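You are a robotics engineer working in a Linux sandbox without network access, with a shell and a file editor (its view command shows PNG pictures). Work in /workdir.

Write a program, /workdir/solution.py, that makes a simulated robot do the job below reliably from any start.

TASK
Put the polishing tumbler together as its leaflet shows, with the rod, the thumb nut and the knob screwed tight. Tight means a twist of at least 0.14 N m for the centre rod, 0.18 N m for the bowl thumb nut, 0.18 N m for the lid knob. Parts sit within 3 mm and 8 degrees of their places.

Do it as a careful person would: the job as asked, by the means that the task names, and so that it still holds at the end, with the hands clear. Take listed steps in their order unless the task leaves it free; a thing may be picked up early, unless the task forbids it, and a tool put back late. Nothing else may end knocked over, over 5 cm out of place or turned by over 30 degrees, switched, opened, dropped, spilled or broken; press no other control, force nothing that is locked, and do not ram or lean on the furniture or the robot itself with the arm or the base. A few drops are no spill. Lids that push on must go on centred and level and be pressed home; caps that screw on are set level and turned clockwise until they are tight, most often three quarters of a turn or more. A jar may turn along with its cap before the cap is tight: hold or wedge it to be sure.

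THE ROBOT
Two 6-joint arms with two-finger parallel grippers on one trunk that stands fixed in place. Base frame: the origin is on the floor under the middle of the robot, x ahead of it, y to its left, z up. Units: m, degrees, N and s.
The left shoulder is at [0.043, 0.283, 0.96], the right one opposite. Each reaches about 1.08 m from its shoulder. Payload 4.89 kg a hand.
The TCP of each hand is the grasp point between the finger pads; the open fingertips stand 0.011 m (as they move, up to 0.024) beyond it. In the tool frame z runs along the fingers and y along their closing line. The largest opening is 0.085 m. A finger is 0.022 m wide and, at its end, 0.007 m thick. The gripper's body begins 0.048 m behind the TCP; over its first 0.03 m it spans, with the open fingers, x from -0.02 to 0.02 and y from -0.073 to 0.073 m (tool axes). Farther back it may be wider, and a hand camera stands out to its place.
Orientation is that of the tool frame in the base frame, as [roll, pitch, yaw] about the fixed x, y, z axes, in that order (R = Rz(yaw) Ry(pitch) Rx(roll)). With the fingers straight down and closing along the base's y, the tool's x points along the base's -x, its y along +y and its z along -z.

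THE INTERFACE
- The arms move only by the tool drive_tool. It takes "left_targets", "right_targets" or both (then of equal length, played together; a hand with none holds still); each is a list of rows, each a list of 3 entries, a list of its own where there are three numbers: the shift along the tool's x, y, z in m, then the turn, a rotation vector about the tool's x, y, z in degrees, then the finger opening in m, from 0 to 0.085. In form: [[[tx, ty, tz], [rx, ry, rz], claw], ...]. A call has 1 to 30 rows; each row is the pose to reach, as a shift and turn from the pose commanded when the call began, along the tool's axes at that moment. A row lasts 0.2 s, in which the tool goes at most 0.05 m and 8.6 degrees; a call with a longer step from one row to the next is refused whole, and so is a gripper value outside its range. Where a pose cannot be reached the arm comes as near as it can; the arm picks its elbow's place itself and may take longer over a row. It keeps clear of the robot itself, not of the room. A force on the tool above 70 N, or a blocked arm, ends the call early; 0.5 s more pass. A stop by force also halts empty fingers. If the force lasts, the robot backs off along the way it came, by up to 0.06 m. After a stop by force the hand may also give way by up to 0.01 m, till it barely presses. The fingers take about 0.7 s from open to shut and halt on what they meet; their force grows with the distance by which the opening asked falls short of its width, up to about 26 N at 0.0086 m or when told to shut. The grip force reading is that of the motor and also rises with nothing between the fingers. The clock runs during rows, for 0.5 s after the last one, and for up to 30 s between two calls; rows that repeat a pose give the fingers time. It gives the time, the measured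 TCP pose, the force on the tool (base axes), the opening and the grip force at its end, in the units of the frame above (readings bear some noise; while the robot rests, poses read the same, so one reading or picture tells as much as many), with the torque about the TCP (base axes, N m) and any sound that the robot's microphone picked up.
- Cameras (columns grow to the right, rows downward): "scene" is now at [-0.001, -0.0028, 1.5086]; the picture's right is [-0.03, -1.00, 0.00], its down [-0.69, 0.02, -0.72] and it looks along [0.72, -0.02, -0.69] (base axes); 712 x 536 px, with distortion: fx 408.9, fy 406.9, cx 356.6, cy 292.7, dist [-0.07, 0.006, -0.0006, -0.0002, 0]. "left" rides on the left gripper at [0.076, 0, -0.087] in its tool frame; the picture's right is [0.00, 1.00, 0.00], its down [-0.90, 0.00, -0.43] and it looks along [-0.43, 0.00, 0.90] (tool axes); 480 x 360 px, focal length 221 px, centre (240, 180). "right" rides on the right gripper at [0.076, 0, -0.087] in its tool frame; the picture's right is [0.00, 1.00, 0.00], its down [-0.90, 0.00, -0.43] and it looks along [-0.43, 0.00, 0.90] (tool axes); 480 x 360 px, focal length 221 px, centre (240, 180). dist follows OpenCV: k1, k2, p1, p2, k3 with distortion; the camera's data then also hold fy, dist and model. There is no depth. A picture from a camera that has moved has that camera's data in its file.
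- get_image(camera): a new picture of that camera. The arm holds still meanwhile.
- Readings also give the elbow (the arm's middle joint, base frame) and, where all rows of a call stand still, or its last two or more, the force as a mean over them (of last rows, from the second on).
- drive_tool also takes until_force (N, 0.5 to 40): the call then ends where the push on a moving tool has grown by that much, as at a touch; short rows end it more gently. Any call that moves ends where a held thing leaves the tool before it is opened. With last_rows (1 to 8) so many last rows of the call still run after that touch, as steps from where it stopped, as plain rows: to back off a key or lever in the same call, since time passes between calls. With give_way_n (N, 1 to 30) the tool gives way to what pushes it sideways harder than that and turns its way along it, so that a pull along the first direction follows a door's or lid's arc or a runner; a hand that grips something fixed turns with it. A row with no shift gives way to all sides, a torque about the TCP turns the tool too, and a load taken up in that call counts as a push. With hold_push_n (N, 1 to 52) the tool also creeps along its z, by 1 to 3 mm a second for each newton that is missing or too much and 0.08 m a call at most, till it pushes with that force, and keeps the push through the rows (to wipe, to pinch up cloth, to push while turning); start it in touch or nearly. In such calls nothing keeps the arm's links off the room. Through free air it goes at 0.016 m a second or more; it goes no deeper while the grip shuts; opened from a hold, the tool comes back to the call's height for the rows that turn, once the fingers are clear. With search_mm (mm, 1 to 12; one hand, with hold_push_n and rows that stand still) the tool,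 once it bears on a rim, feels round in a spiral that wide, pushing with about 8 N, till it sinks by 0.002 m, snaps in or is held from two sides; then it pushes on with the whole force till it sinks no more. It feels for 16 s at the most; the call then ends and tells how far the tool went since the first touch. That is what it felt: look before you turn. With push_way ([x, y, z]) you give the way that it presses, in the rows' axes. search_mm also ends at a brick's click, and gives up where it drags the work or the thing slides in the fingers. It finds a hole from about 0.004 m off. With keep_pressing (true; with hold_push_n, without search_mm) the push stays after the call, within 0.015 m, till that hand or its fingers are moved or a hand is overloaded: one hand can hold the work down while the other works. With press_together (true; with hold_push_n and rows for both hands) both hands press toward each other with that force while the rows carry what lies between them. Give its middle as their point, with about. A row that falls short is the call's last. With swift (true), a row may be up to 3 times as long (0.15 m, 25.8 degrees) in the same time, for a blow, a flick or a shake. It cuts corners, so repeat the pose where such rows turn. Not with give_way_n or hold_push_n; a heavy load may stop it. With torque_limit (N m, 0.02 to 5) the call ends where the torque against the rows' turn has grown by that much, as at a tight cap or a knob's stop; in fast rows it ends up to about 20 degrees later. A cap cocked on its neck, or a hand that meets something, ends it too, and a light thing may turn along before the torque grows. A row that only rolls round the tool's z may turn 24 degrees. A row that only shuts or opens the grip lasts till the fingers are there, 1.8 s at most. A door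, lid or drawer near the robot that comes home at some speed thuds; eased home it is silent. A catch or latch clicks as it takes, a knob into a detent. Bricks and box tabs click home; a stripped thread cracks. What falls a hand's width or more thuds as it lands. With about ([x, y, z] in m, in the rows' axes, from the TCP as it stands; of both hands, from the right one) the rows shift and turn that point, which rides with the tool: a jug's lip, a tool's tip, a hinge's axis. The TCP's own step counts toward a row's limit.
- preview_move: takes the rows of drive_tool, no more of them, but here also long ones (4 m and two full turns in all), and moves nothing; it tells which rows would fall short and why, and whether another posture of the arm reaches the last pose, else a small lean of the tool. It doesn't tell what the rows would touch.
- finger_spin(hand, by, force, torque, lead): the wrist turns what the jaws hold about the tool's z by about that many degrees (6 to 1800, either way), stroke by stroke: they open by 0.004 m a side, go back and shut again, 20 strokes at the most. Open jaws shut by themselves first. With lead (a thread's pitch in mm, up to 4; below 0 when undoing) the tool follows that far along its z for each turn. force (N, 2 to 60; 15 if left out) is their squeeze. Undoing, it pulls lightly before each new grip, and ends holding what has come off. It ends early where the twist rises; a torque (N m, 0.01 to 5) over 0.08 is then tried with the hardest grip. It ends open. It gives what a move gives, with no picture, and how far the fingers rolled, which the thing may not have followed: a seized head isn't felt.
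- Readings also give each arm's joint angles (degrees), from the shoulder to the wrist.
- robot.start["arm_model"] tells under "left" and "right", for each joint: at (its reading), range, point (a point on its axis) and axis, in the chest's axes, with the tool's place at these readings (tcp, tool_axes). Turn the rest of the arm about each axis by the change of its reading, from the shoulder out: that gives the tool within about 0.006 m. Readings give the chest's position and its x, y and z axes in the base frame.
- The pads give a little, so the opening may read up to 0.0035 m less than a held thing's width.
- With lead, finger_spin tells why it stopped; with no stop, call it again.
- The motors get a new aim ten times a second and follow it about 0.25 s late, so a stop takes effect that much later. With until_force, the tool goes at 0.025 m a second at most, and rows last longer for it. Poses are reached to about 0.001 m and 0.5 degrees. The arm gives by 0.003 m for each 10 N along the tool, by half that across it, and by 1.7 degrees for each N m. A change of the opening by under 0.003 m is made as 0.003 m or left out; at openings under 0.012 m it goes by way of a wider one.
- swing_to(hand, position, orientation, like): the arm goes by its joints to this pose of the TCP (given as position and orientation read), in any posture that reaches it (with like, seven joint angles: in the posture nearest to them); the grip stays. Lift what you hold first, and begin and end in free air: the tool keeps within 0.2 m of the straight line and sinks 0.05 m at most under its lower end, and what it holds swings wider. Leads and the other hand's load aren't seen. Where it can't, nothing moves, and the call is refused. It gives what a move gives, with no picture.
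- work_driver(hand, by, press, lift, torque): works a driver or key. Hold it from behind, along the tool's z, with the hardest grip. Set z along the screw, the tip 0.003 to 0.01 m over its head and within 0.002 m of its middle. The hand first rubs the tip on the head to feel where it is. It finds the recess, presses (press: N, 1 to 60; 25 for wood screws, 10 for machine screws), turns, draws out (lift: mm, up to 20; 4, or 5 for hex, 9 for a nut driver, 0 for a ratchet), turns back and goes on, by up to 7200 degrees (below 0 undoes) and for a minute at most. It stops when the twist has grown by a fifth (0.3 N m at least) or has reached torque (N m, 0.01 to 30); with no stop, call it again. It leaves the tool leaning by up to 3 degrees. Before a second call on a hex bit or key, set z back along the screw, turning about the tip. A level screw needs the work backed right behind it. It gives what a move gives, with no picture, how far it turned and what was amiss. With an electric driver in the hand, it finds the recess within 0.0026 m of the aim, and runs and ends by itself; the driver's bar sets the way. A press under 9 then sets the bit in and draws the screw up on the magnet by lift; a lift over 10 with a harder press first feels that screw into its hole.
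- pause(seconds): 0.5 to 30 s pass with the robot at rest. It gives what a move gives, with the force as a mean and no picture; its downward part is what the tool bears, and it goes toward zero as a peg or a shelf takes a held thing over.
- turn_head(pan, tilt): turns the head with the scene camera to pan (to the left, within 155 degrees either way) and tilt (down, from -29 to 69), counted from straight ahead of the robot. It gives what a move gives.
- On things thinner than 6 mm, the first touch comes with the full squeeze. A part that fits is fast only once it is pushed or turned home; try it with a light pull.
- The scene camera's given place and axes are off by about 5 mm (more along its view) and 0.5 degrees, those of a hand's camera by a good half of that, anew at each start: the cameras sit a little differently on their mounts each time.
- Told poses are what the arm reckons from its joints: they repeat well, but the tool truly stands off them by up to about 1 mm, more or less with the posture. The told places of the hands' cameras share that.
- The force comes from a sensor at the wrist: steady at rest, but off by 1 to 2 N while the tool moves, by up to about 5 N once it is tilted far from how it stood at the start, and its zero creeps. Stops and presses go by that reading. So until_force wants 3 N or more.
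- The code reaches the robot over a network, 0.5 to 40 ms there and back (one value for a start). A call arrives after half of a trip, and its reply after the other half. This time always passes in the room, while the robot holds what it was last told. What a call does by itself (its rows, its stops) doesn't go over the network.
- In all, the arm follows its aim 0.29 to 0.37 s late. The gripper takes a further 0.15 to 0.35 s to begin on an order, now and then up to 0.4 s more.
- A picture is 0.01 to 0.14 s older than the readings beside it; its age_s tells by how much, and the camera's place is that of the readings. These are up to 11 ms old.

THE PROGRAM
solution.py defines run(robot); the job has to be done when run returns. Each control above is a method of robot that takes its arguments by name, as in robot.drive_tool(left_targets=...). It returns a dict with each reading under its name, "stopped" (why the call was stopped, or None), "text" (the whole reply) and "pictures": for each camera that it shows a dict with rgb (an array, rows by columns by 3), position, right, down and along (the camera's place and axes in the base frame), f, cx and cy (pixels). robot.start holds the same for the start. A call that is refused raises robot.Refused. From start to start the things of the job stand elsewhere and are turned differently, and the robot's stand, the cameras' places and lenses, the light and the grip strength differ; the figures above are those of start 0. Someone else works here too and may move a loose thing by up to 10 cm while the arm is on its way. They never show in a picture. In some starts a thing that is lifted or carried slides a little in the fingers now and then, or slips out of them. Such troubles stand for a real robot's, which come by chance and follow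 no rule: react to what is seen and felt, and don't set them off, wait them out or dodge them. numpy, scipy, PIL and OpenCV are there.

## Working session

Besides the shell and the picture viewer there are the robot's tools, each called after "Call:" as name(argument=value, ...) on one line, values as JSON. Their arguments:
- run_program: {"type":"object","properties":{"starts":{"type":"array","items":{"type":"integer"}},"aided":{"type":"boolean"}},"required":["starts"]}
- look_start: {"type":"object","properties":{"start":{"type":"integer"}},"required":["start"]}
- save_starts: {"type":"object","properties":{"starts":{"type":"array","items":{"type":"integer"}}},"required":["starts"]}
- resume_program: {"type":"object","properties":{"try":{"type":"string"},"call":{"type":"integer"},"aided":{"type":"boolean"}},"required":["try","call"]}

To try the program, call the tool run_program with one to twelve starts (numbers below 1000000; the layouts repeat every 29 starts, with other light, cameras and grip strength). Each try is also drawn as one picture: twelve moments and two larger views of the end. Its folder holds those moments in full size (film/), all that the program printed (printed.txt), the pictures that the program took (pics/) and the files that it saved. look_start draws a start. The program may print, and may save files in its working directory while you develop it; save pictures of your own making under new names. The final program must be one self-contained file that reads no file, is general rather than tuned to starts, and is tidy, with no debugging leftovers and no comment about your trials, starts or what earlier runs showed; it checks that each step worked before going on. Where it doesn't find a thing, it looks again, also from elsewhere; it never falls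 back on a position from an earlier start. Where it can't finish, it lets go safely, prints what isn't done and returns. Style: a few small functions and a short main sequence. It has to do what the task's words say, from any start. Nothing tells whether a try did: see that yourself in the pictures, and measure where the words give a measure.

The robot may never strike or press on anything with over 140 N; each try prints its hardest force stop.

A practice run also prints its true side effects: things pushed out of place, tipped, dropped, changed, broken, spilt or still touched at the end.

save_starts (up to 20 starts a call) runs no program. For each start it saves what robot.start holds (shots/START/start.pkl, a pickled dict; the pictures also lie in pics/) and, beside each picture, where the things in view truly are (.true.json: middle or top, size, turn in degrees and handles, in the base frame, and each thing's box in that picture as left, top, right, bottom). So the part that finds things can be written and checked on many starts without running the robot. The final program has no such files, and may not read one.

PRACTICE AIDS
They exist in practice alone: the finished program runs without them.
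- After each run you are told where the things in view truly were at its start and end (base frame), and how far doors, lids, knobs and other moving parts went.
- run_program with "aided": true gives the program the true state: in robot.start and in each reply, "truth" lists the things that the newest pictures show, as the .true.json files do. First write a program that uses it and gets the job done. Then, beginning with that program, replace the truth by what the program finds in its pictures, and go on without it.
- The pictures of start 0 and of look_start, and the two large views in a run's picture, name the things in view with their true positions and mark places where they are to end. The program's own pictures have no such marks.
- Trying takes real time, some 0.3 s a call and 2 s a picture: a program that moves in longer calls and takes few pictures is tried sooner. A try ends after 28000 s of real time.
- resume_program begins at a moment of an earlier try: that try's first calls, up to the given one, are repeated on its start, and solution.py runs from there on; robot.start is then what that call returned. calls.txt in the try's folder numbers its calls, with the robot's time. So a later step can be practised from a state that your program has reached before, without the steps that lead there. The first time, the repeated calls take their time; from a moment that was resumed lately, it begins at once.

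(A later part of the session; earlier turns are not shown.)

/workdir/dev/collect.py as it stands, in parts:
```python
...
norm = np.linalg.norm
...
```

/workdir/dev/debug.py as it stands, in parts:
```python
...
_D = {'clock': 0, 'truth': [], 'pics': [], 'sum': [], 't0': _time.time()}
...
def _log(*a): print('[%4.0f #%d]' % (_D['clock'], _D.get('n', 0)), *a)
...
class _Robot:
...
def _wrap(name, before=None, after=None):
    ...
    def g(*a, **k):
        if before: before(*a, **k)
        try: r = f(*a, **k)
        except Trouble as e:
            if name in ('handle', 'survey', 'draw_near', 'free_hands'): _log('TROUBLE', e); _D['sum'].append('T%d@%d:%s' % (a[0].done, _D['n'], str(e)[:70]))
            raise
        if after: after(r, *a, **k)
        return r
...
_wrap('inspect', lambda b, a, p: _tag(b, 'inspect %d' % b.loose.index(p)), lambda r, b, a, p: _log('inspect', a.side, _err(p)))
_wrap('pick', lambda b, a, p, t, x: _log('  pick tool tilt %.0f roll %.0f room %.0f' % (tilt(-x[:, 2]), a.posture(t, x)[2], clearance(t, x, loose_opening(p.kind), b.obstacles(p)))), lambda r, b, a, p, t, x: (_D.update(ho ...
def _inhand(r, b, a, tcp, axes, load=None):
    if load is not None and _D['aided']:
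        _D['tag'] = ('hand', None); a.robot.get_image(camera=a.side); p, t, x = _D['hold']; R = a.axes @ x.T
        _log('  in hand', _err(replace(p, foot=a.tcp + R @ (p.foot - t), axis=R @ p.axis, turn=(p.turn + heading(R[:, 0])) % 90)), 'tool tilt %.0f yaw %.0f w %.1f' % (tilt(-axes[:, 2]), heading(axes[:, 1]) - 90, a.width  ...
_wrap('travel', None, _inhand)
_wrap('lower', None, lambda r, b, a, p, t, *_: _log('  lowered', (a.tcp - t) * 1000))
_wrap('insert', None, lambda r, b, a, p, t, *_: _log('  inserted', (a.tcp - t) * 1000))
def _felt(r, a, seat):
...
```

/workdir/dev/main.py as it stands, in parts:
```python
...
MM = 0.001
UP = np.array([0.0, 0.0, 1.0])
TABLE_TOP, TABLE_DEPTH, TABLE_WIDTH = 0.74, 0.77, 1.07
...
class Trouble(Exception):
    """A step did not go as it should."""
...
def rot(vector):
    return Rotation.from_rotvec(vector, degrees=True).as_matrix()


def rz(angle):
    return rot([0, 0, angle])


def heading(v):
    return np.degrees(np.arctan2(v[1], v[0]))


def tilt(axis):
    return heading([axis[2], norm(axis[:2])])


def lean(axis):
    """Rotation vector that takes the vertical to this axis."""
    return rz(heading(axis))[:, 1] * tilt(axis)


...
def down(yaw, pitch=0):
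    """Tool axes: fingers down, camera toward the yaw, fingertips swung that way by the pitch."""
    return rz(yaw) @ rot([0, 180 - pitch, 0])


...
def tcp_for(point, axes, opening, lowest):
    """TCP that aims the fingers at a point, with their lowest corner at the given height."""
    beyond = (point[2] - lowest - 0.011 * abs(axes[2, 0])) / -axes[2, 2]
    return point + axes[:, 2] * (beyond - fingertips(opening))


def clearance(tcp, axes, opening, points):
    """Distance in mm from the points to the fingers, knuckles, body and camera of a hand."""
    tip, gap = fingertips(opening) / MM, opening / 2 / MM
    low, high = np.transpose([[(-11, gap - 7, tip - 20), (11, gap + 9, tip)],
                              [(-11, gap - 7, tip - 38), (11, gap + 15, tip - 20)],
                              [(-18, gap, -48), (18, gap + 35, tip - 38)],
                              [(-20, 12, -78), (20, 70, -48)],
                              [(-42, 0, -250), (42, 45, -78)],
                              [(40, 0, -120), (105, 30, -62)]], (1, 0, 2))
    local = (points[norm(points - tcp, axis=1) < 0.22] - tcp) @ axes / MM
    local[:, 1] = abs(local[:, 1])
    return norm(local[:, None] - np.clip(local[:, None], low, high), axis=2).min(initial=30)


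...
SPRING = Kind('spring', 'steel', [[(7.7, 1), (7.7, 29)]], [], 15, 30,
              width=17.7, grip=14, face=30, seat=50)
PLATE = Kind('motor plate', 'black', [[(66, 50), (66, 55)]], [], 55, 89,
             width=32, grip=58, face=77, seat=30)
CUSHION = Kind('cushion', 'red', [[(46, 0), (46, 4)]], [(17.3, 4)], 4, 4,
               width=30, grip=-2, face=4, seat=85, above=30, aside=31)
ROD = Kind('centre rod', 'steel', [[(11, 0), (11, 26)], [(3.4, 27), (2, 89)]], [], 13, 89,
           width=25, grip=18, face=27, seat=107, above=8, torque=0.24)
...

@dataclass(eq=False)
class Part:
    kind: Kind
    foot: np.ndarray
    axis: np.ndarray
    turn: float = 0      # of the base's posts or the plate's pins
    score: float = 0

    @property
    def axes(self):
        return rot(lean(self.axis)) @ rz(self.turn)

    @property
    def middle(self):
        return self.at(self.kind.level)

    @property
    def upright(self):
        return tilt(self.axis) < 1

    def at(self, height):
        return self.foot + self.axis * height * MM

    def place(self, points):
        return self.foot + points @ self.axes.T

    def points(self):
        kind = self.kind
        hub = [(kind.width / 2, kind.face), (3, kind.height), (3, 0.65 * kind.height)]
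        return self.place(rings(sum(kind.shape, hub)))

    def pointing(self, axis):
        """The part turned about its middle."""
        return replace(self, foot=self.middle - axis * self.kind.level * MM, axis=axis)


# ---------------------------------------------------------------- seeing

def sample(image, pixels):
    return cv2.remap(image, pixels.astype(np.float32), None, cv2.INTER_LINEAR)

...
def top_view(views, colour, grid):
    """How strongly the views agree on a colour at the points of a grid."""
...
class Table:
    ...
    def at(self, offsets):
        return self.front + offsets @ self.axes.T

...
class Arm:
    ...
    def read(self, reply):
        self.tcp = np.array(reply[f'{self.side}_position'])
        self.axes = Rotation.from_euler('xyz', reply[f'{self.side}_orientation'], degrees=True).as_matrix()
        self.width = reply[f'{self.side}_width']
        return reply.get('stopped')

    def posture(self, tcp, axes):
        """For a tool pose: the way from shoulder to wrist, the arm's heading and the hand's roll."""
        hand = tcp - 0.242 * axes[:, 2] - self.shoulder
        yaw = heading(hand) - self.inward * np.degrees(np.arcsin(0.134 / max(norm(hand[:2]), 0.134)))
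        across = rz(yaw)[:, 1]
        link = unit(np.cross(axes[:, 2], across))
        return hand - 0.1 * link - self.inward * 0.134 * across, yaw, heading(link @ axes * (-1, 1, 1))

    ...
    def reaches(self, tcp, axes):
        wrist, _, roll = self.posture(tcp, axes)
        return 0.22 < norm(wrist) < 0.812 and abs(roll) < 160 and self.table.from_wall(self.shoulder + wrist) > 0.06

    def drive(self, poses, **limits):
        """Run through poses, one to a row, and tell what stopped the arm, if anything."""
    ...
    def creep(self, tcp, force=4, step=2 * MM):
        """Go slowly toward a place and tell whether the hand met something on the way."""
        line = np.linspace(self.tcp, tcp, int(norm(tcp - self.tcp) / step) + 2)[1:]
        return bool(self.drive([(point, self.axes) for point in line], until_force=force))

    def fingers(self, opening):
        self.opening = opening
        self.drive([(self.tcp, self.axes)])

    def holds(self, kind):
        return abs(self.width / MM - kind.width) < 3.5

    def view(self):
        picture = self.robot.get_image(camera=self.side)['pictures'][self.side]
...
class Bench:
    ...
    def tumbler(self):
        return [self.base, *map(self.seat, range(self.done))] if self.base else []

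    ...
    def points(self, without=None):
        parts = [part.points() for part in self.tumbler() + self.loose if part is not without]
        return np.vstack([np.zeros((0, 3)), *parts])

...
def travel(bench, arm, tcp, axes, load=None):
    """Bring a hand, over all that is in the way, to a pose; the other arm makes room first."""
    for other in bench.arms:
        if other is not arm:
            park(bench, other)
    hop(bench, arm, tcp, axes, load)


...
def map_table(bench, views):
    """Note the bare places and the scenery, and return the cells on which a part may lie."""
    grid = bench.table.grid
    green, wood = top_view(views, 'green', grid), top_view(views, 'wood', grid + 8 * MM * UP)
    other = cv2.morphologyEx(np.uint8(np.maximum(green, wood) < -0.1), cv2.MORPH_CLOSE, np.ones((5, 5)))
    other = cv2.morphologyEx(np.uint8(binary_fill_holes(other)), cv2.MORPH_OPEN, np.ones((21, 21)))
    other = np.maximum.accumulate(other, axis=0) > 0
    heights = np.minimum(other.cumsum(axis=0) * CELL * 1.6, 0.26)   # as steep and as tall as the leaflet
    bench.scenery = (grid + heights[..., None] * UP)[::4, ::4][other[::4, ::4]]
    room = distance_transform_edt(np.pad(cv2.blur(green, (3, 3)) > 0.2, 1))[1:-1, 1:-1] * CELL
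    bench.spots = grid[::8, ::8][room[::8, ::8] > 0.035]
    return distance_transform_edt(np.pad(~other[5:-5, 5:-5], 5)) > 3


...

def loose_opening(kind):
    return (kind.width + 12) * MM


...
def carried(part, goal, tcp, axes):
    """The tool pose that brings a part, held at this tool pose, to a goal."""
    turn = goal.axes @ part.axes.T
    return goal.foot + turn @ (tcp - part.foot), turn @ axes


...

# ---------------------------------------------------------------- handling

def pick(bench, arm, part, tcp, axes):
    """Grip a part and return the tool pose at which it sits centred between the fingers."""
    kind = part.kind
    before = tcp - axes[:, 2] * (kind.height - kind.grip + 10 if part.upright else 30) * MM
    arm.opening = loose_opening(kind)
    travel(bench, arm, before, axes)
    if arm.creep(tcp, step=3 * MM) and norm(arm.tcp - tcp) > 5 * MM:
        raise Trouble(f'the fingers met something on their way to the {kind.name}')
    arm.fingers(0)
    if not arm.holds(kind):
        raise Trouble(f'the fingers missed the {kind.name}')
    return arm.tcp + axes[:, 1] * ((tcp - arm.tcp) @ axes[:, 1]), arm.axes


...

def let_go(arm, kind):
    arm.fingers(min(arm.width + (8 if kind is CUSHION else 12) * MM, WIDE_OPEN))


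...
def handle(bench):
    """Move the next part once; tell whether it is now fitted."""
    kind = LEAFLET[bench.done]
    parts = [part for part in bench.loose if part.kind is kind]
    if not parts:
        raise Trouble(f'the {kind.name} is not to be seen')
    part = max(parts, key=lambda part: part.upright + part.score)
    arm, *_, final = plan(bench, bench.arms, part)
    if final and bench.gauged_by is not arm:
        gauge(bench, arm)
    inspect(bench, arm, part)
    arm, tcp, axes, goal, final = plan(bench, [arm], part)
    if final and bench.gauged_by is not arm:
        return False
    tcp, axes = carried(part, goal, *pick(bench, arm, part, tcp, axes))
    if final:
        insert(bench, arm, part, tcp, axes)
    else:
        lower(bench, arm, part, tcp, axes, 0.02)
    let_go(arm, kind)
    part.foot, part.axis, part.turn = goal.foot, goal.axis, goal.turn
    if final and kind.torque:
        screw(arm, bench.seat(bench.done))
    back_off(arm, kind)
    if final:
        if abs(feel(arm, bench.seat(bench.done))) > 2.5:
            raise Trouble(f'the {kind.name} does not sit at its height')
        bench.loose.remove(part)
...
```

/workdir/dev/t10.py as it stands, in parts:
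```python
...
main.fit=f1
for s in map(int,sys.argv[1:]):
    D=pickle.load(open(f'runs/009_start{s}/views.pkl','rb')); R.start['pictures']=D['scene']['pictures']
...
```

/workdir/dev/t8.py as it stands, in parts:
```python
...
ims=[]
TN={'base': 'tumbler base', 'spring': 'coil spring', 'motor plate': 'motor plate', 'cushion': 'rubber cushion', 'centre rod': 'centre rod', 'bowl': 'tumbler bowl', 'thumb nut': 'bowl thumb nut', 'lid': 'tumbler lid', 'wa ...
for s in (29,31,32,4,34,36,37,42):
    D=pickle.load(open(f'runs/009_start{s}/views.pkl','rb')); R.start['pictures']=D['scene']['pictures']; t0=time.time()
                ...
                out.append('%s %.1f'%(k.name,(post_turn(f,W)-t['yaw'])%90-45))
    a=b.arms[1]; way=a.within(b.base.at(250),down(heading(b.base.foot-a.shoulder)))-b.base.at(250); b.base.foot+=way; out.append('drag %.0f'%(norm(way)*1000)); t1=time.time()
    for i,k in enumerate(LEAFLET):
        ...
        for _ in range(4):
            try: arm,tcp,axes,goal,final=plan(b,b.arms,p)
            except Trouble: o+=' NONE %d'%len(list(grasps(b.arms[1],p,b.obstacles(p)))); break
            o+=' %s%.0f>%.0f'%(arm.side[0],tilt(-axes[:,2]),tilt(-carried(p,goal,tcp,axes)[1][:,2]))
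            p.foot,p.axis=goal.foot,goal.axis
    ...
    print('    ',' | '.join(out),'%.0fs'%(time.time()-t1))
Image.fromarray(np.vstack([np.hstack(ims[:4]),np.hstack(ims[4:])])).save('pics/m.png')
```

```bash
cd /workdir && python3 - <<'EOF'
s=open('dev/main.py').read()
s=s.replace("""    other = cv2.morphologyEx(np.uint8(np.maximum(green, wood) < -0.1), cv2.MORPH_CLOSE, np.ones((5, 5)))
""","""    other = (np.maximum(green, wood) < -0.1) | (top_view(views, 'steel', grid + 5 * MM * UP) > 0.1)
    other = cv2.morphologyEx(np.uint8(other), cv2.MORPH_CLOSE, np.ones((5, 5)))
""")
a=s.index("def loose_opening"); b=s.index("# ---------------------------------------------------------------- handling")
s=s[:a]+'''@dataclass(eq=False)
class Grasp:
    cost: float
    arm: Arm
    part: Part           # as it sits once the fingers have shut
    tcp: np.ndarray
    axes: np.ndarray
    width: float

    def bringing(self, goal):
        """The tool pose that brings the part to a goal."""
        turn = goal.axes @ self.part.axes.T
        return goal.foot + turn @ (self.tcp - self.part.foot), turn @ self.axes

    def holds(self):
        return abs(self.arm.width / MM - self.width) < 3.5


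def loose_opening(kind):
    return (kind.width + 12) * MM


def effort(arm, tcp, axes, kind, obstacles, rise):
    """Cost of a tool pose that the hand must also reach higher by rise; infinite where it won't do."""
    if tilt(-axes[:, 2]) > 56 or not (arm.reaches(tcp, axes) and arm.reaches(tcp + rise * UP, axes)):
        return np.inf
    room = clearance(tcp, axes, loose_opening(kind), obstacles)
    if room < 1.5:
        return np.inf
    return tilt(-axes[:, 2]) + 100 * abs(axes[2, 1]) + 0.05 * abs(arm.posture(tcp, axes)[2]) + 100 / room


def grips(part):
    """Places to grip a part: its height there and its width, the offset, and the twist that shutting gives it."""
    kind = part.kind
    if part.upright:
        return [(kind.grip + 7, kind.width, aside, 0) for aside in {kind.aside, -kind.aside}]
    shaft = product((45, 60), [6], [0], range(-40, 41, 20)) if kind is ROD else ()
    return [(kind.level, kind.width, 0, 0), *shaft]


def grasps(arm, part, obstacles):
    """Each way in which an arm can take a part."""
    kind = part.kind
    if part.upright:
        floor, pitches, spins = TABLE_TOP, range(-30, 31, 10), range(0, 360, 15)
    else:
        floor = max(part.middle[2] - kind.width / 2 * MM, TABLE_TOP)
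        pitches, spins = range(-144, 145, 9), np.add.outer([0, 180], range(-24, 25, 12)).ravel()
    for (height, width, aside, twist), pitch, spin in product(grips(part), pitches, spins):
        axis = rz(twist) @ part.axis
        axes = rot(lean(axis)) @ down(heading(axis) + spin, pitch)
        aim = part.at(height) + aside * MM * axes[:, 1]
        skew = abs(axes[2, 1]) * (loose_opening(kind) / 2 + 5 * MM)
        lowest = max(aim[2] - min(width, 7) * MM, floor + 1.2 * MM + skew)
        if axes[2, 2] < -0.5 and lowest < aim[2] - 2 * MM:
            tcp = tcp_for(aim, axes, width * MM, lowest)
            cost = effort(arm, tcp, axes, kind, obstacles, 0.03) + height + 2 * abs(twist)
            if cost < np.inf:
                held = replace(part, foot=part.at(height) - height * MM * axis, axis=axis)
                yield Grasp(cost, arm, held, tcp, axes, width)


def goals(bench, part):
    """Where to bring a part, in order of choice: to its seat, or to where it can be taken better."""
    kind, seat = part.kind, bench.seat(bench.done)
    seat.foot = seat.at(kind.above)
    if part.upright or kind is SPRING:
        yield [seat] if part.upright else [seat, seat.pointing(-UP)], True
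    obstacles = bench.obstacles(part)
    fitter = min(bench.arms, key=lambda arm: norm(arm.shoulder - seat.foot) + norm(arm.shoulder - part.foot))
    spots = [spot for spot in bench.spots if fitter.reaches(spot + 0.15 * UP, down(heading(spot - fitter.shoulder)))]
    spots.sort(key=lambda spot: norm(spot - part.foot) + norm(spot - seat.foot) + 2 * norm(spot - fitter.shoulder))
    for swing in (None, 0, 45, -45, 90, -90, 135, -135, 180):
        places = [Part(kind, spot, UP) if swing is None else
                  Part(kind, spot + kind.width / 2 * MM * UP, rz(heading(fitter.shoulder - spot) + swing)[:, 0])
                  for spot in spots]
        free = (place for place in places if cdist(place.points()[::6, :2], obstacles[:, :2]).min() > 0.03)
        for _, place in zip(range(3), free):
            yield [place], False


def plan(bench, arms, part):
    """Choose a grasp and a goal for a part, and tell whether that goal is its seat."""
    obstacles = bench.obstacles(part)
    options = sorted((grasp for arm in arms for grasp in grasps(arm, part, obstacles)), key=lambda grasp: grasp.cost)
    for places, final in goals(bench, part):
        rise = bench.top(places[0].foot, places[0].foot, part) + 0.01 - places[0].foot[2] if final else 0.03
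        around = obstacles[norm((obstacles - places[0].foot)[:, :2], axis=1) > 0.025]
        best, choice = np.inf, None
        for grasp, place in product(options, places):
            cost = grasp.cost + 20 * (final and grasp.arm is not bench.gauged_by)
            for spin in range(0, 360, 90 if part.kind is PLATE else 15) if cost < best else ():
                goal = replace(place, turn=place.turn + spin)
                total = cost + effort(grasp.arm, *grasp.bringing(goal), part.kind, around, rise)
                if total < best:
                    best, choice = total, (grasp, goal, final)
        if choice:
            return choice
    raise Trouble(f'no hand gets at the {part.kind.name}')


'''+s[b:]
a=s.index("def pick("); b=s.index("def let_go")
s=s[:a]+'''def pick(bench, grasp):
    """Grip a part and note the tool pose at which it sits centred between the fingers."""
    arm, kind, tcp, axes = grasp.arm, grasp.part.kind, grasp.tcp, grasp.axes
    before = tcp - axes[:, 2] * (kind.height - kind.grip + 10 if grasp.part.upright else 30) * MM
    arm.opening = loose_opening(kind)
    travel(bench, arm, before, axes)
    if arm.creep(tcp, step=3 * MM) and arm.tcp[2] - tcp[2] > 4 * MM:
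        raise Trouble(f'the fingers met something on their way to the {kind.name}')
    arm.fingers(0)
    if not grasp.holds():
        raise Trouble(f'the fingers missed the {kind.name}')
    grasp.tcp, grasp.axes = arm.tcp + axes[:, 1] * ((tcp - arm.tcp) @ axes[:, 1]), arm.axes


def lower(bench, grasp, part, goal, drop):
    """Carry a part to a goal, the last stretch by touch; return how far over it the part stopped."""
    arm, (tcp, axes) = grasp.arm, grasp.bringing(goal)
    travel(bench, arm, tcp + drop * UP, axes, part)
    if not grasp.holds():
        raise Trouble(f'the {part.kind.name} slipped out')
    arm.creep(tcp if part.kind is CUSHION else tcp - 6 * MM * UP)
    return arm.tcp[2] - tcp[2]


def insert(bench, grasp, part, goal):
    """Bring a part down on its post, stud or rod, feeling for the hole if it stops short."""
    arm = grasp.arm
    top = max(fitted.at(fitted.kind.height)[2] for fitted in bench.tumbler())
    short = lower(bench, grasp, part, goal, top - TABLE_TOP + (10 - part.kind.seat - part.kind.above) * MM)
    if short > 2.5 * MM:
        arm.drive([(arm.tcp, arm.axes)] * 5, hold_push_n=6, search_mm=5, push_way=(-UP @ arm.axes).tolist())
        arm.creep(np.r_[arm.tcp[:2], grasp.bringing(goal)[0][2] - 4 * MM])


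'''+s[b:]
s=s.replace('''    arm, *_, final = plan(bench, bench.arms, part)
''','''    grasp, _, final = plan(bench, bench.arms, part)
    arm = grasp.arm
''').replace("arm, tcp, axes, goal, final = plan(bench, [arm], part)","grasp, goal, final = plan(bench, [arm], part)")
s=s.replace('''    tcp, axes = carried(part, goal, *pick(bench, arm, part, tcp, axes))
    if final:
        insert(bench, arm, part, tcp, axes)
    else:
        lower(bench, arm, part, tcp, axes, 0.02)
''','''    pick(bench, grasp)
    if final:
        insert(bench, grasp, part, goal)
    else:
        lower(bench, grasp, part, goal, 0.02)
''')
s=s.replace('''    def holds(self, kind):
        return abs(self.width / MM - kind.width) < 3.5

''','')
open('dev/main.py','w').write(s)

d=open('dev/debug.py').read()
a=d.index("_wrap('pick'"); b=d.index("def _inhand")
d=d[:a]+'''_wrap('pick', lambda b, g: _log('  pick tool tilt %.0f roll %.0f width %.0f cost %.0f' % (tilt(-g.axes[:, 2]), g.arm.posture(g.tcp, g.axes)[2], g.width, g.cost)), lambda r, b, g: (_D.update(hold=(g.part, g.tcp, g.axes)), _log('  gripped w %.1f' % (g.arm.width * 1000))))
'''+d[b:]
d=d.replace("lambda r, b, a, p, t, *_: _log('  lowered', (a.tcp - t) * 1000)","lambda r, b, g, p, goal, *_: _log('  lowered', (g.arm.tcp - g.bringing(goal)[0]) * 1000)")
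d=d.replace("lambda r, b, a, p, t, *_: _log('  inserted', (a.tcp - t) * 1000)","lambda r, b, g, p, goal, *_: _log('  inserted', (g.arm.tcp - g.bringing(goal)[0]) * 1000)")
open('dev/debug.py','w').write(d)

t=open('dev/t8.py').read()
t=t.replace("try: arm,tcp,axes,goal,final=plan(b,b.arms,p)","try: g,goal,final=plan(b,b.arms,p)")
t=t.replace("""o+=' %s%.0f>%.0f'%(arm.side[0],tilt(-axes[:,2]),tilt(-carried(p,goal,tcp,axes)[1][:,2]))""","""o+=' %s%.0f>%.0f'%(g.arm.side[0],tilt(-g.axes[:,2]),tilt(-g.bringing(goal)[1][:,2]))+('(w%d c%d)'%(g.width,g.cost) if k is ROD else '')""")
t=t.replace("for s in (29,31,32,4,34,36,37,42):","for s in map(int,sys.argv[1:]):").replace("Image.fromarray(np.vstack([np.hstack(ims[:4]),np.hstack(ims[4:])])).save('pics/m.png')","")
t=t.replace("    a=b.arms[1]; way=","    pickle.dump((b.table,b.base.foot,b.scenery,b.spots,[(p.kind.name,p.foot,p.axis) for p in b.loose]),open(f'dev/bench{s}.pkl','wb'))\n    a=b.arms[1]; way=")
open('dev/t8.py','w').write(t)
EOF
export OMP_NUM_THREADS=1; (python3 dev/t8.py 29 31 32 4 > /tmp/a.txt 2>&1 & python3 dev/t8.py 34 36 37 42 > /tmp/b.txt 2>&1; wait); cat /tmp/a.txt /tmp/b.txt
```

```text
29 -0.5 [674.5 -55.9] 11s bowl 0.55 e4 t0 | late 0.94 e2 t0 | lid 0.87 e3 t0 | hion 0.91 e3 t0 | sher 0.86 e2 t0 |  nut 0.81 e4 t0 | knob 0.84 e2 t0 |  rod 0.44 e3 t90 | ring 0.69 e4 t91 | ring 0.75 e4 t88 | ring 0.68 e3 t0 | ring 0.75 e3 t0
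     motor plate -0.2 | base 0.0 | base 0.2 | drag 38 | ring l10>10 | ring l0>0 | ring l43>45 | ring l55>36 | late l10>10 | hion l0>0 |  rod r18>18(w6 c192) r36>54(w25 c54) r0>0(w25 c28) | bowl r10>10 |  nut r0>0 | lid r0>0 | sher r0>0 | knob r0>0 6s
31 -45.0 [ 413.7 -399.5] 11s bowl 0.55 e7 t0 | late 0.86 e6 t0 | lid 0.80 e4 t0 | hion 0.89 e5 t0 | sher 0.93 e4 t0 |  nut 0.72 e5 t0 | knob 0.87 e5 t0 |  rod 0.50 e10 t85 | ring 0.63 e4 t0 | ring 0.63 e6 t0 | ring 0.64 e4 t0 | ring 0.56 e4 t90
     motor plate 0.8 | base 1.0 | base 0.8 | drag 0 | ring r0>0 | ring r0>0 | ring r0>0 | ring r54>36 | late r0>0 | hion r0>0 |  rod r33>54(w6 c151) r0>0(w25 c28) | bowl r0>0 |  nut r0>0 | lid r0>0 | sher r10>10 | knob r0>0 6s
32 0.0 [625. -60.] 11s bowl 0.57 e3 t0 | late 0.89 e1 t0 | lid 0.78 e2 t0 | hion 0.91 e1 t0 | sher 0.95 e2 t0 |  nut 0.79 e3 t31 | knob 0.91 e2 t0 |  rod 0.59 e4 t88 | ring 0.77 e2 t0 | ring 0.73 e2 t0 | ring 0.67 e2 t0 | ring 0.57 e3 t0
     motor plate 0.0 | base 0.5 | base 0.8 | drag 31 | ring r10>10 | ring l0>0 | ring r0>0 | ring r0>0 | late l0>0 | hion l0>0 |  rod r36>54(w25 c74) r0>0(w25 c28) | bowl r10>10 |  nut r5>36 r0>0 | lid r0>0 | sher r0>0 | knob r0>0 6s
4 -45.5 [ 438.7 -375.1] 11s bowl 0.51 e3 t0 | late 0.92 e4 t0 | lid 0.82 e3 t0 | hion 0.92 e4 t0 | sher 0.85 e2 t0 |  nut 0.79 e2 t0 | knob 0.82 e3 t31 |  rod 0.42 e3 t91 | ring 0.59 e6 t0 | ring 0.55 e4 t0 | ring 0.72 e4 t0 | ring 0.46 e4 t0
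     motor plate -0.8 | base -0.8 | base -0.8 | drag 0 | ring r0>0 | ring r0>0 | ring r0>0 | ring r0>0 | late r0>0 | hion r0>0 |  rod r47>45(w6 c197) r0>0(w25 c28) | bowl r0>0 |  nut r0>0 | lid r0>0 | sher r10>10 | knob r22>9 r10>10 7s

34 0.0 [625. -60.] 11s bowl 0.55 e4 t0 | late 0.90 e3 t0 | lid 0.77 e2 t0 | hion 0.91 e2 t0 | sher 0.83 e2 t0 |  nut 0.86 e2 t0 | knob 0.78 e3 t31 |  rod 0.33 e12 t97 | ring 0.72 e2 t0 | ring 0.66 e2 t88 | ring 0.63 e2 t0 | ring 0.70 e1 t0
     motor plate 0.0 | base -0.5 | base -0.2 | drag 3 | ring l10>10 | ring l0>0 | ring r0>0 | ring l43>45 | late l10>10 | hion l0>0 |  rod r20>33(w6 c68) r45>45(w25 c61) r0>0(w25 c28) | bowl r10>10 |  nut r0>0 | lid r0>0 | sher r0>0 | knob r5>36 r0>0 8s
36 0.0 [625. -60.] 11s bowl 0.60 e2 t0 | late 0.86 e2 t0 | lid 0.68 e2 t0 | hion 0.91 e2 t0 | sher 0.90 e2 t0 |  nut 0.74 e3 t0 | knob 0.67 e2 t31 |  rod 0.57 e4 t89 | ring 0.70 e3 t0 | ring 0.60 e4 t0 | ring 0.65 e3 t0 | ring 0.69 e4 t0
     motor plate -0.5 | base -0.8 | base 0.2 | drag 35 | ring l10>10 | ring l0>0 | ring l0>0 | ring r0>0 | late l0>0 | hion l0>0 |  rod r37>54(w25 c94) r0>0(w25 c28) | bowl r10>10 |  nut r0>0 | lid r0>0 | sher r0>0 | knob r5>36 r0>0 6s
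37 -1.0 [ 573.2 -110. ] 11s bowl 0.59 e4 t0 | late 0.76 e2 t0 | lid 0.65 e0 t0 | hion 0.88 e3 t0 | sher 0.97 e3 t0 |  nut 0.74 e5 t31 | knob 0.82 e7 t31 |  rod 0.46 e5 t89 | ring 0.77 e3 t0 | ring 0.53 e3 t88 | ring 0.64 e3 t88 | ring 0.60 e4 t0
     motor plate 0.0 | base 0.8 | base 0.5 | drag 0 | ring r0>0 | ring r10>10 | ring r43>45 | ring l43>45 | late l10>10 | hion r0>0 |  rod r19>18(w25 c44) r54>36(w25 c70) r0>0(w25 c28) | bowl r0>0 |  nut r31>0 r0>0 | lid r0>0 | sher r0>0 | knob r4>27 r0>0 10s
42 0.0 [ 615. -110.] 14s bowl 0.61 e7 t0 | late 0.90 e2 t0 | lid 0.73 e7 t0 | hion 0.91 e2 t0 | sher 0.93 e5 t0 |  nut 0.74 e6 t0 | knob 0.73 e6 t0 |  rod 0.38 e6 t96 | ring 0.69 e4 t89 | ring 0.62 e5 t0 | ring 0.53 e3 t0 | ring 0.55 e6 t0
     motor plate 0.0 | base -0.2 | base 0.0 | drag 22 | ring r10>10 | ring r0>0 | ring r0>0 | ring l35>54 | late l10>10 | hion r0>0 |  rod r32>36(w6 c149) r54>36(w25 c71) r0>0(w25 c28) | bowl r10>10 |  nut r0>0 | lid r0>0 | sher r0>0 | knob r0>0 10s
```

```bash
cd /workdir && python3 - <<'EOF'
s=open('dev/main.py').read()
s=s.replace('''    """Distance in mm from the points to the fingers, knuckles, body and camera of a hand."""''','''    """Distance in mm from the points to a hand's fingers, body and camera, and from that camera to the boards."""''')
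s=s.replace('''    return norm(local[:, None] - np.clip(local[:, None], low, high), axis=2).min(initial=30)
''','''    camera = (tcp[2] - TABLE_TOP) / MM + axes[2] @ (105, 0, -62) - 30 * abs(axes[2, 1]) - 15
    return norm(local[:, None] - np.clip(local[:, None], low, high), axis=2).min(initial=min(camera, 30))
''')
s=s.replace("return tilt(-axes[:, 2]) + 100 * abs(axes[2, 1])","return tilt(-axes[:, 2]) ** 1.5 / 5 + 100 * abs(axes[2, 1])")
open('dev/main.py','w').write(s)
EOF
cat dev/main.py dev/debug.py > solution.py
```

```text
(no output)
```

Call:
run_program(starts=[0,2,3,8], aided=true)

```text
start 0: the program ran to its end; ended at 869 s after 428 calls; force stops 0; side effects: none; picture: runs/010_start0/film.png
truly, at the start (base frame, m): tumbler base middle [0.884, -0.028, 0.771], turned -82.0 degrees; coil spring middle [0.827, 0.085, 0.748], turned 179.0 degrees; coil spring middle [0.879, 0.079, 0.748], turned -179.0 degrees; coil spring middle [0.892, 0.165, 0.763], turned -135.0 degrees; coil spring middle [0.875, 0.24, 0.763], turned -76.0 degrees; motor plate middle [0.965, 0.27, 0.792], turned -90.0 degrees; rubber cushion middle [0.795, 0.27, 0.762], turned -90.0 degrees; tumbler bowl middle [0.933, -0.274, 0.783], turned -88.0 degrees; tumbler lid middle [0.737, -0.247, 0.76], turned 103.0 degrees; lid washer middle [0.749, -0.381, 0.758], turned -87.0 degrees; centre rod middle [1.064, -0.361, 0.752], turned -125.0 degrees; bowl thumb nut middle [0.941, -0.404, 0.755], turned 174.0 degrees; lid knob middle [0.83, -0.415, 0.757], turned -17.0 degrees; spring board middle [0.88, 0.23, 0.752], turned -90.0 degrees; bowl board middle [0.875, -0.28, 0.754], turned -87.0 degrees
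truly, at the end (base frame, m): tumbler base middle [0.853, -0.035, 0.771], turned -78.0 degrees; coil spring middle [0.824, -0.078, 0.805], turned 142.0 degrees; coil spring middle [0.809, -0.006, 0.805], turned 125.0 degrees; motor plate middle [0.853, -0.034, 0.814], turned -79.0 degrees; rubber cushion middle [0.853, -0.033, 0.827], turned -94.0 degrees; tumbler bowl middle [0.933, -0.274, 0.783], turned -88.0 degrees; tumbler lid middle [0.737, -0.247, 0.76], turned 103.0 degrees; lid washer middle [0.749, -0.381, 0.758], turned -87.0 degrees; centre rod middle [0.67, -0.089, 0.744], turned 164.0 degrees; bowl thumb nut middle [0.941, -0.404, 0.755], turned 174.0 degrees; lid knob middle [0.83, -0.415, 0.757], turned -17.0 degrees
                                                                                                                                                                                                                                                                                                                                                                                                                                                                                                                                                                                                                                                                                                                                                                                                                                                                                                                                                                                                                                                                                                                                                                                                                                                                                                                                                                                                                                                                                                                                                                                                                                                                                                                   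                                                                                                                                                                                                                                                                                                                                                                                                                                                                                                                                                                                                                                                                                                                                                                                                 
SUM t=870 real=1025 ring 0.2; ring 0.3; ring 0.4; ring 0.3; late 0.5; hion 0.6

start 2: the program ran to its end; ended at 1212 s after 392 calls; force stops 0; side effects: none; picture: runs/010_start2/film.png
truly, at the start (base frame, m): tumbler base middle [0.551, -0.53, 0.771], turned -126.0 degrees; coil spring middle [0.55, -0.337, 0.748], turned -51.0 degrees; coil spring middle [0.662, -0.409, 0.763], turned -122.0 degrees; coil spring middle [0.607, -0.355, 0.763], turned -126.0 degrees; coil spring middle [0.744, -0.465, 0.763], turned -139.0 degrees; motor plate middle [0.842, -0.387, 0.792], turned -139.0 degrees; rubber cushion middle [0.73, -0.259, 0.762], turned -139.0 degrees; tumbler bowl middle [0.492, -0.746, 0.783], turned -135.0 degrees; tumbler lid middle [0.364, -0.619, 0.76], turned -135.0 degrees; lid washer middle [0.234, -0.693, 0.758], turned -135.0 degrees; centre rod middle [0.456, -0.86, 0.76], turned -139.0 degrees; bowl thumb nut middle [0.308, -0.822, 0.755], turned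 -85.0 degrees; lid knob middle [0.287, -0.72, 0.757], turned 131.0 degrees; bowl board middle [0.393, -0.718, 0.754], turned -135.0 degrees
truly, at the end (base frame, m): tumbler base middle [0.551, -0.53, 0.771], turned -126.0 degrees; coil spring middle [0.559, -0.582, 0.805], turned 95.0 degrees; coil spring middle [0.602, -0.521, 0.805], turned -130.0 degrees; coil spring middle [0.499, -0.539, 0.805], turned -149.0 degrees; coil spring middle [0.541, -0.478, 0.805], turned -161.0 degrees; motor plate middle [0.55, -0.53, 0.814], turned -124.0 degrees; rubber cushion middle [0.551, -0.529, 0.827], turned -174.0 degrees; tumbler bowl middle [0.551, -0.529, 0.864], turned -96.0 degrees; tumbler lid middle [0.551, -0.529, 0.905], turned -94.0 degrees; lid knob middle [0.55, -0.53, 0.932], turned 59.0 degrees; bowl board middle [0.393, -0.718, 0.754], turned -135.0 degrees
                                                                                                                                                                                                                                                                                                                                                                                                                                                                                                                                                                                                                                                                                                                                                                                                                                                                                                                                                                                                                                                                                                                                                                                                                                                                                                                                                                                                                                                                                                                                                                     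                                                                                                                                                                                                                                                                                                                                                                                                                                                                                                                                                                                                                                                                                                                                                                                                                                                                            
SUM t=1212 real=2133 ring 0.1; ring -0.1; ring 0.1; ring 0.0; late -0.1; hion 0.4;  rod -0.8; bowl 0.1;  nut -0.1; lid -0.5; sher -0.3; knob -0.3

start 3: the program ran to its end; ended at 1465 s after 523 calls; force stops 0; side effects: none; picture: runs/010_start3/film.png
truly, at the start (base frame, m): tumbler base middle [0.87, -0.015, 0.771], turned -94.0 degrees; coil spring middle [0.742, 0.143, 0.763], turned -84.0 degrees; coil spring middle [0.734, 0.107, 0.763], turned 57.0 degrees; coil spring middle [0.91, 0.13, 0.763], turned 146.0 degrees; coil spring middle [0.788, 0.124, 0.763], turned -173.0 degrees; motor plate middle [0.913, 0.286, 0.792], turned -84.0 degrees; rubber cushion middle [0.744, 0.269, 0.762], turned -84.0 degrees; tumbler bowl middle [0.925, -0.23, 0.783], turned -90.0 degrees; tumbler lid middle [0.745, -0.23, 0.76], turned -90.0 degrees; lid washer middle [0.705, -0.375, 0.758], turned -90.0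 degrees; centre rod middle [1.033, -0.4, 0.752], turned -72.0 degrees; bowl thumb nut middle [0.801, -0.423, 0.751], turned 36.0 degrees; lid knob middle [0.764, -0.359, 0.757], turned -137.0 degrees; spring board middle [0.833, 0.238, 0.752], turned -84.0 degrees; bowl board middle [0.835, -0.28, 0.754], turned -90.0 degrees
truly, at the end (base frame, m): tumbler base middle [0.846, -0.022, 0.771], turned -94.0 degrees; coil spring middle [0.807, -0.057, 0.805], turned -101.0 degrees; coil spring middle [0.812, 0.017, 0.805], turned 2.0 degrees; motor plate middle [0.846, -0.022, 0.814], turned -93.0 degrees; rubber cushion middle [0.847, -0.023, 0.827], turned -104.0 degrees; tumbler bowl middle [0.846, -0.023, 0.864], turned -65.0 degrees; tumbler lid middle [0.847, -0.023, 0.905], turned -62.0 degrees; centre rod middle [0.846, -0.022, 0.892], turned -47.0 degrees; lid knob middle [0.846, -0.022, 0.932], turned 128.0 degrees
                                                                                                                                                                                                                                                                                                                                                                                                                                                                                                                                                                                                                                                                                                                                                                                                                                                                                                                                                                                                                                                                                                                                                                                                                                                                                                                                                                                                                                                                                                            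                                                                                                                                                                                                                                                                                                                                                                                                                                                                                                                                                                                                                                                                                                                                                                                                                                                                                                                                         
SUM t=1465 real=2399 ring 0.1; ring 0.2; ring 0.1; ring 0.5; late 0.8; hion 0.8;  rod -0.5; bowl 0.3;  nut 0.1; lid 0.1; sher -0.0; knob -0.0

start 8: the program ran to its end; ended at 1211 s after 376 calls; force stops 0; side effects: none; picture: runs/010_start8/film.png
truly, at the start (base frame, m): tumbler base middle [0.852, -0.088, 0.771], turned -81.0 degrees; coil spring middle [0.706, 0.047, 0.748], turned 4.0 degrees; coil spring middle [0.76, 0.042, 0.755], turned -34.0 degrees; coil spring middle [0.803, 0.135, 0.763], turned 124.0 degrees; coil spring middle [0.846, 0.059, 0.748], turned -170.0 degrees; motor plate middle [0.871, 0.255, 0.792], turned -84.0 degrees; rubber cushion middle [0.702, 0.238, 0.762], turned -84.0 degrees; tumbler bowl middle [0.875, -0.28, 0.783], turned -90.0 degrees; tumbler lid middle [0.695, -0.28, 0.76], turned -90.0 degrees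; lid washer middle [0.655, -0.425, 0.758], turned -90.0 degrees; centre rod middle [1.01, -0.421, 0.752], turned 27.0 degrees; bowl thumb nut middle [0.714, -0.384, 0.755], turned 91.0 degrees; lid knob middle [0.763, -0.43, 0.757], turned 66.0 degrees; spring board middle [0.791, 0.207, 0.752], turned -84.0 degrees; bowl board middle [0.785, -0.33, 0.754], turned -90.0 degrees
truly, at the end (base frame, m): tumbler base middle [0.852, -0.088, 0.771], turned -81.0 degrees; coil spring middle [0.882, -0.045, 0.805], turned 120.0 degrees; coil spring middle [0.809, -0.058, 0.805], turned 117.0 degrees; motor plate middle [0.852, -0.088, 0.814], turned -79.0 degrees; rubber cushion middle [0.853, -0.089, 0.827], turned -97.0 degrees; tumbler bowl middle [0.851, -0.088, 0.864], turned -80.0 degrees; tumbler lid middle [0.852, -0.088, 0.905], turned -78.0 degrees; lid washer middle [0.852, -0.087, 0.92], turned -62.0 degrees; centre rod middle [0.852, -0.088, 0.892], turned 4.0 degrees; bowl thumb nut middle [0.852, -0.088, 0.888], turned 91.0 degrees; lid knob middle [0.852, -0.088, 0.932], turned -35.0 degrees
                                                                                                                                                                                                                                                                                                                                                                                                                                                                                                                                                                                                                                                                                                                                                                                                                                                                                                                                                                                                                                                                                                                                                                                                                                                                                                                      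                                                                                                                                                                                                                                                                                                                                                                                                                                                                                                                                                                                                                                                                                                                                                                                                                                                                                                                                                                                                                                                                                                                              
SUM t=1212 real=2104 ring 0.4; ring 0.6; ring -0.4; ring -1.1; late -0.2; hion 0.9;  rod -0.3; bowl 0.3;  nut 0.4; lid 0.1; sher 0.2; knob 0.4
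```

```bash
cd /workdir; cut -c1-260 runs/010_start0/printed.txt | grep -v '^ *$' | tail -n 75
```

```text
[ 490 #232]   inserted [ 0.2 -0.7 -0.1]
[ 502 #237]       l drive_tool ['until_force'] [851.8 -35.7 103.9] F [-0.9, 0.2, 0.8] w 77.6 stopped in row 8 (left hand): touch
[ 502 #237]   FELT cushion 0.6
[ 502 #238]   seat cushion at [852.5 -35.7  85. ] tilt 0 hd 0 turn -33.5 sc 0.00 | ERR [-0.5 -2.7  0. ] tilt 0 turn 41
centre rod: no hand gets at the centre rod
[ 532 #258]   survey base at [852.4 -35.3   0. ] tilt 0 hd 0 turn -33.5 sc 0.00
[ 532 #258]   survey bowl at [ 933.  -274.3    7.1] tilt 0 hd 0 turn 0.0 sc 0.58
[ 532 #258]   survey lid at [ 738.  -247.2    7.8] tilt 0 hd 0 turn 0.0 sc 0.87
[ 532 #258]   survey washer at [ 750.9 -381.7   15.3] tilt 0 hd 0 turn 0.0 sc 0.83
[ 532 #258]   survey thumb nut at [ 942.2 -404.     8.6] tilt 0 hd 0 turn 0.0 sc 0.80
[ 532 #258]   survey knob at [ 831.9 -414.6    7.6] tilt 0 hd 0 turn 0.0 sc 0.85
[ 532 #258]   survey centre rod at [1091.7 -324.6   14.5] tilt 90 hd -126 turn 0.0 sc 0.44
centre rod: no hand gets at the centre rod
[ 563 #276]   survey base at [852.4 -35.1   0. ] tilt 0 hd 0 turn -33.5 sc 0.00
[ 563 #276]   survey bowl at [ 932.8 -274.3    7.1] tilt 0 hd 0 turn 0.0 sc 0.58
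[ 563 #276]   survey lid at [ 738.2 -247.1    7.8] tilt 0 hd 0 turn 0.0 sc 0.85
[ 563 #276]   survey washer at [ 751.  -381.8   14.9] tilt 0 hd 0 turn 0.0 sc 0.80
[ 563 #276]   survey thumb nut at [ 942.1 -404.     8.9] tilt 0 hd 0 turn 0.0 sc 0.77
[ 563 #276]   survey knob at [ 832.1 -414.6    7.5] tilt 0 hd 0 turn 0.0 sc 0.85
[ 563 #276]   survey centre rod at [1091.7 -324.3   14.6] tilt 90 hd -126 turn 0.0 sc 0.46
centre rod: no hand gets at the centre rod
[ 595 #294]   survey base at [852.7 -35.2   0. ] tilt 0 hd 0 turn -33.5 sc 0.00
[ 595 #294]   survey bowl at [ 933.3 -274.7    6.8] tilt 0 hd 0 turn 0.0 sc 0.57
[ 595 #294]   survey lid at [ 738.4 -247.     7.9] tilt 0 hd 0 turn 0.0 sc 0.83
[ 595 #294]   survey washer at [ 751.2 -381.7   14.9] tilt 0 hd 0 turn 0.0 sc 0.81
[ 595 #294]   survey thumb nut at [ 942.4 -404.5    8. ] tilt 0 hd 0 turn 0.0 sc 0.75
[ 595 #294]   survey knob at [ 836.4 -418.7    7.6] tilt 31 hd 135 turn 0.0 sc 0.82
[ 595 #294]   survey centre rod at [1091.8 -324.6   15.3] tilt 93 hd -125 turn 0.0 sc 0.46
[ 614 #300] inspect right centre rod at [1090.3 -324.8   13.8] tilt 90 hd -125 turn 0.0 sc 0.56 | ERR [ 0.7 -0.2  1.9] tilt 90 turn 10
centre rod: no hand gets at the centre rod
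[ 642 #318]   survey base at [852.5 -35.1   0. ] tilt 0 hd 0 turn -33.5 sc 0.00
[ 642 #318]   survey bowl at [ 932.9 -274.4    7.2] tilt 0 hd 0 turn 0.0 sc 0.58
[ 642 #318]   survey lid at [ 738.2 -246.9    7.6] tilt 0 hd 0 turn 0.0 sc 0.86
[ 642 #318]   survey washer at [ 751.  -381.8   14.6] tilt 0 hd 0 turn 0.0 sc 0.84
[ 642 #318]   survey thumb nut at [ 942.1 -404.     8.8] tilt 0 hd 0 turn 0.0 sc 0.79
[ 642 #318]   survey knob at [ 836.3 -418.8    7.7] tilt 31 hd 135 turn 0.0 sc 0.85
[ 642 #318]   survey centre rod at [1091.8 -324.7   14.8] tilt 90 hd -127 turn 0.0 sc 0.42
[ 660 #324] inspect right centre rod at [1090.4 -325.2   14.6] tilt 91 hd -125 turn 0.0 sc 0.58 | ERR [ 0.7 -0.5  2. ] tilt 90 turn 10
[ 660 #324]   pick tool tilt 19 roll -20 width 6 cost 181
[ 668 #328]       r drive_tool [] [1048.8 -375.7   39.7] F [-0.9, -1.0, 8.4] w 0.0 
centre rod: the fingers missed the centre rod
[ 700 #349]   survey base at [852.5 -35.3   0. ] tilt 0 hd 0 turn -33.5 sc 0.00
[ 700 #349]   survey bowl at [ 932.9 -274.3    7.3] tilt 0 hd 0 turn 0.0 sc 0.59
[ 700 #349]   survey lid at [ 738.2 -247.     7.8] tilt 0 hd 0 turn 0.0 sc 0.84
[ 700 #349]   survey washer at [ 751.  -381.7   14.9] tilt 0 hd 0 turn 0.0 sc 0.80
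[ 700 #349]   survey thumb nut at [ 942.2 -404.     8.7] tilt 0 hd 0 turn 0.0 sc 0.73
[ 700 #349]   survey knob at [ 832.3 -414.5    7.3] tilt 0 hd 0 turn 0.0 sc 0.84
[ 700 #349]   survey centre rod at [1113.6 -356.2   13.1] tilt 88 hd -164 turn 0.0 sc 0.44
[ 718 #355] inspect right centre rod at [1119.4 -354.4   14.8] tilt 91 hd -163 turn 0.0 sc 0.40 | ERR [7.9 2.3 2.1] tilt 90 turn 62
[ 718 #355]   pick tool tilt 37 roll -21 width 25 cost 80
[ 726 #359]   gripped w 24.8
[ 734 #363]   in hand centre rod at [715.6 -94.8  20.2] tilt 0 hd 148 turn 29.2 sc 0.40 | ERR [ 0.5  0.2 -7.3] tilt 2 turn 89 tool tilt 54 yaw -238 w 24.8
[ 738 #364]       r drive_tool ['until_force'] [704.9 -79.3  23. ] F [1.7, 0.4, -0.8] w 24.8 stopped in row 14 (right hand): touch
[ 738 #364]   lowered [ 0.1 -0.3 -3.4]
[ 756 #374] gauge right motor plate at [853.4 -34.7  30. ] tilt 0 hd 0 turn -33.5 sc 0.00 | ERR [ 0.4 -0.7  0.5] tilt 0 turn 56 mount [ 1.7  0.1 -2.4 -0.2 -0.4 -0.7]
[ 770 #381] inspect right centre rod at [715.6 -96.6   0.9] tilt 0 hd 0 turn 105.0 sc 0.37 | ERR [-0.4 -0.6  1.4] tilt 0 turn 88
[ 770 #381]   pick tool tilt 0 roll 1 width 25 cost 28
[ 780 #385]   gripped w 24.8
[ 782 #386]       r drive_tool [] [715.2 -96.6 191.6] F [-1.1, -0.2, 0.9] w 0.0 heard: thud | stopped in row 6 (right hand): the held thing left the tool
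centre rod: stopped in row 6 (right hand): the held thing left the tool; the commanded pose is now the measured one
[ 810 #406]   survey base at [852.5 -35.3   0. ] tilt 0 hd 0 turn -33.5 sc 0.00
[ 810 #406]   survey bowl at [ 933.1 -274.4    7.1] tilt 0 hd 0 turn 0.0 sc 0.58
[ 810 #406]   survey lid at [ 738.1 -247.2    7.9] tilt 0 hd 0 turn 0.0 sc 0.85
[ 810 #406]   survey washer at [ 750.8 -381.7   15.2] tilt 0 hd 0 turn 0.0 sc 0.83
[ 810 #406]   survey thumb nut at [ 942.2 -404.1    8.3] tilt 0 hd 0 turn 0.0 sc 0.76
[ 810 #406]   survey knob at [ 836.  -418.6    8.3] tilt 31 hd 135 turn 0.0 sc 0.84
[ 810 #406]   survey centre rod at [ 737.2 -112.9   17.4] tilt 88 hd 13 turn 0.0 sc 0.34
[ 838 #415] inspect left centre rod at [ 738.1 -116.4   13.8] tilt 92 hd 23 turn 0.0 sc 0.37 | ERR [  3.1  -2.1 -20.8] tilt 58 turn 33
[ 838 #415]   pick tool tilt 7 roll 127 width 25 cost 30
[ 849 #419]   gripped w 24.8
[ 858 #423]   in hand centre rod at [714.3 -74.9  32. ] tilt 90 hd -152 turn 5.2 sc 0.37 | ERR [-3.  -2.7  8.1] tilt 123 turn 29 tool tilt 10 yaw 28 w 24.4
[ 862 #424]       l drive_tool ['until_force'] [707.2 -80.5  27.3] F [-0.1, -0.7, 0.7] w 24.4 stopped in row 13 (left hand): touch
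[ 862 #424]   lowered [ 0.1  0.4 -2.9]
Not fitted: centre rod, bowl, thumb nut, lid, washer, knob
SUM t=870 real=1025 ring 0.2; ring 0.3; ring 0.4; ring 0.3; late 0.5; hion 0.6
```

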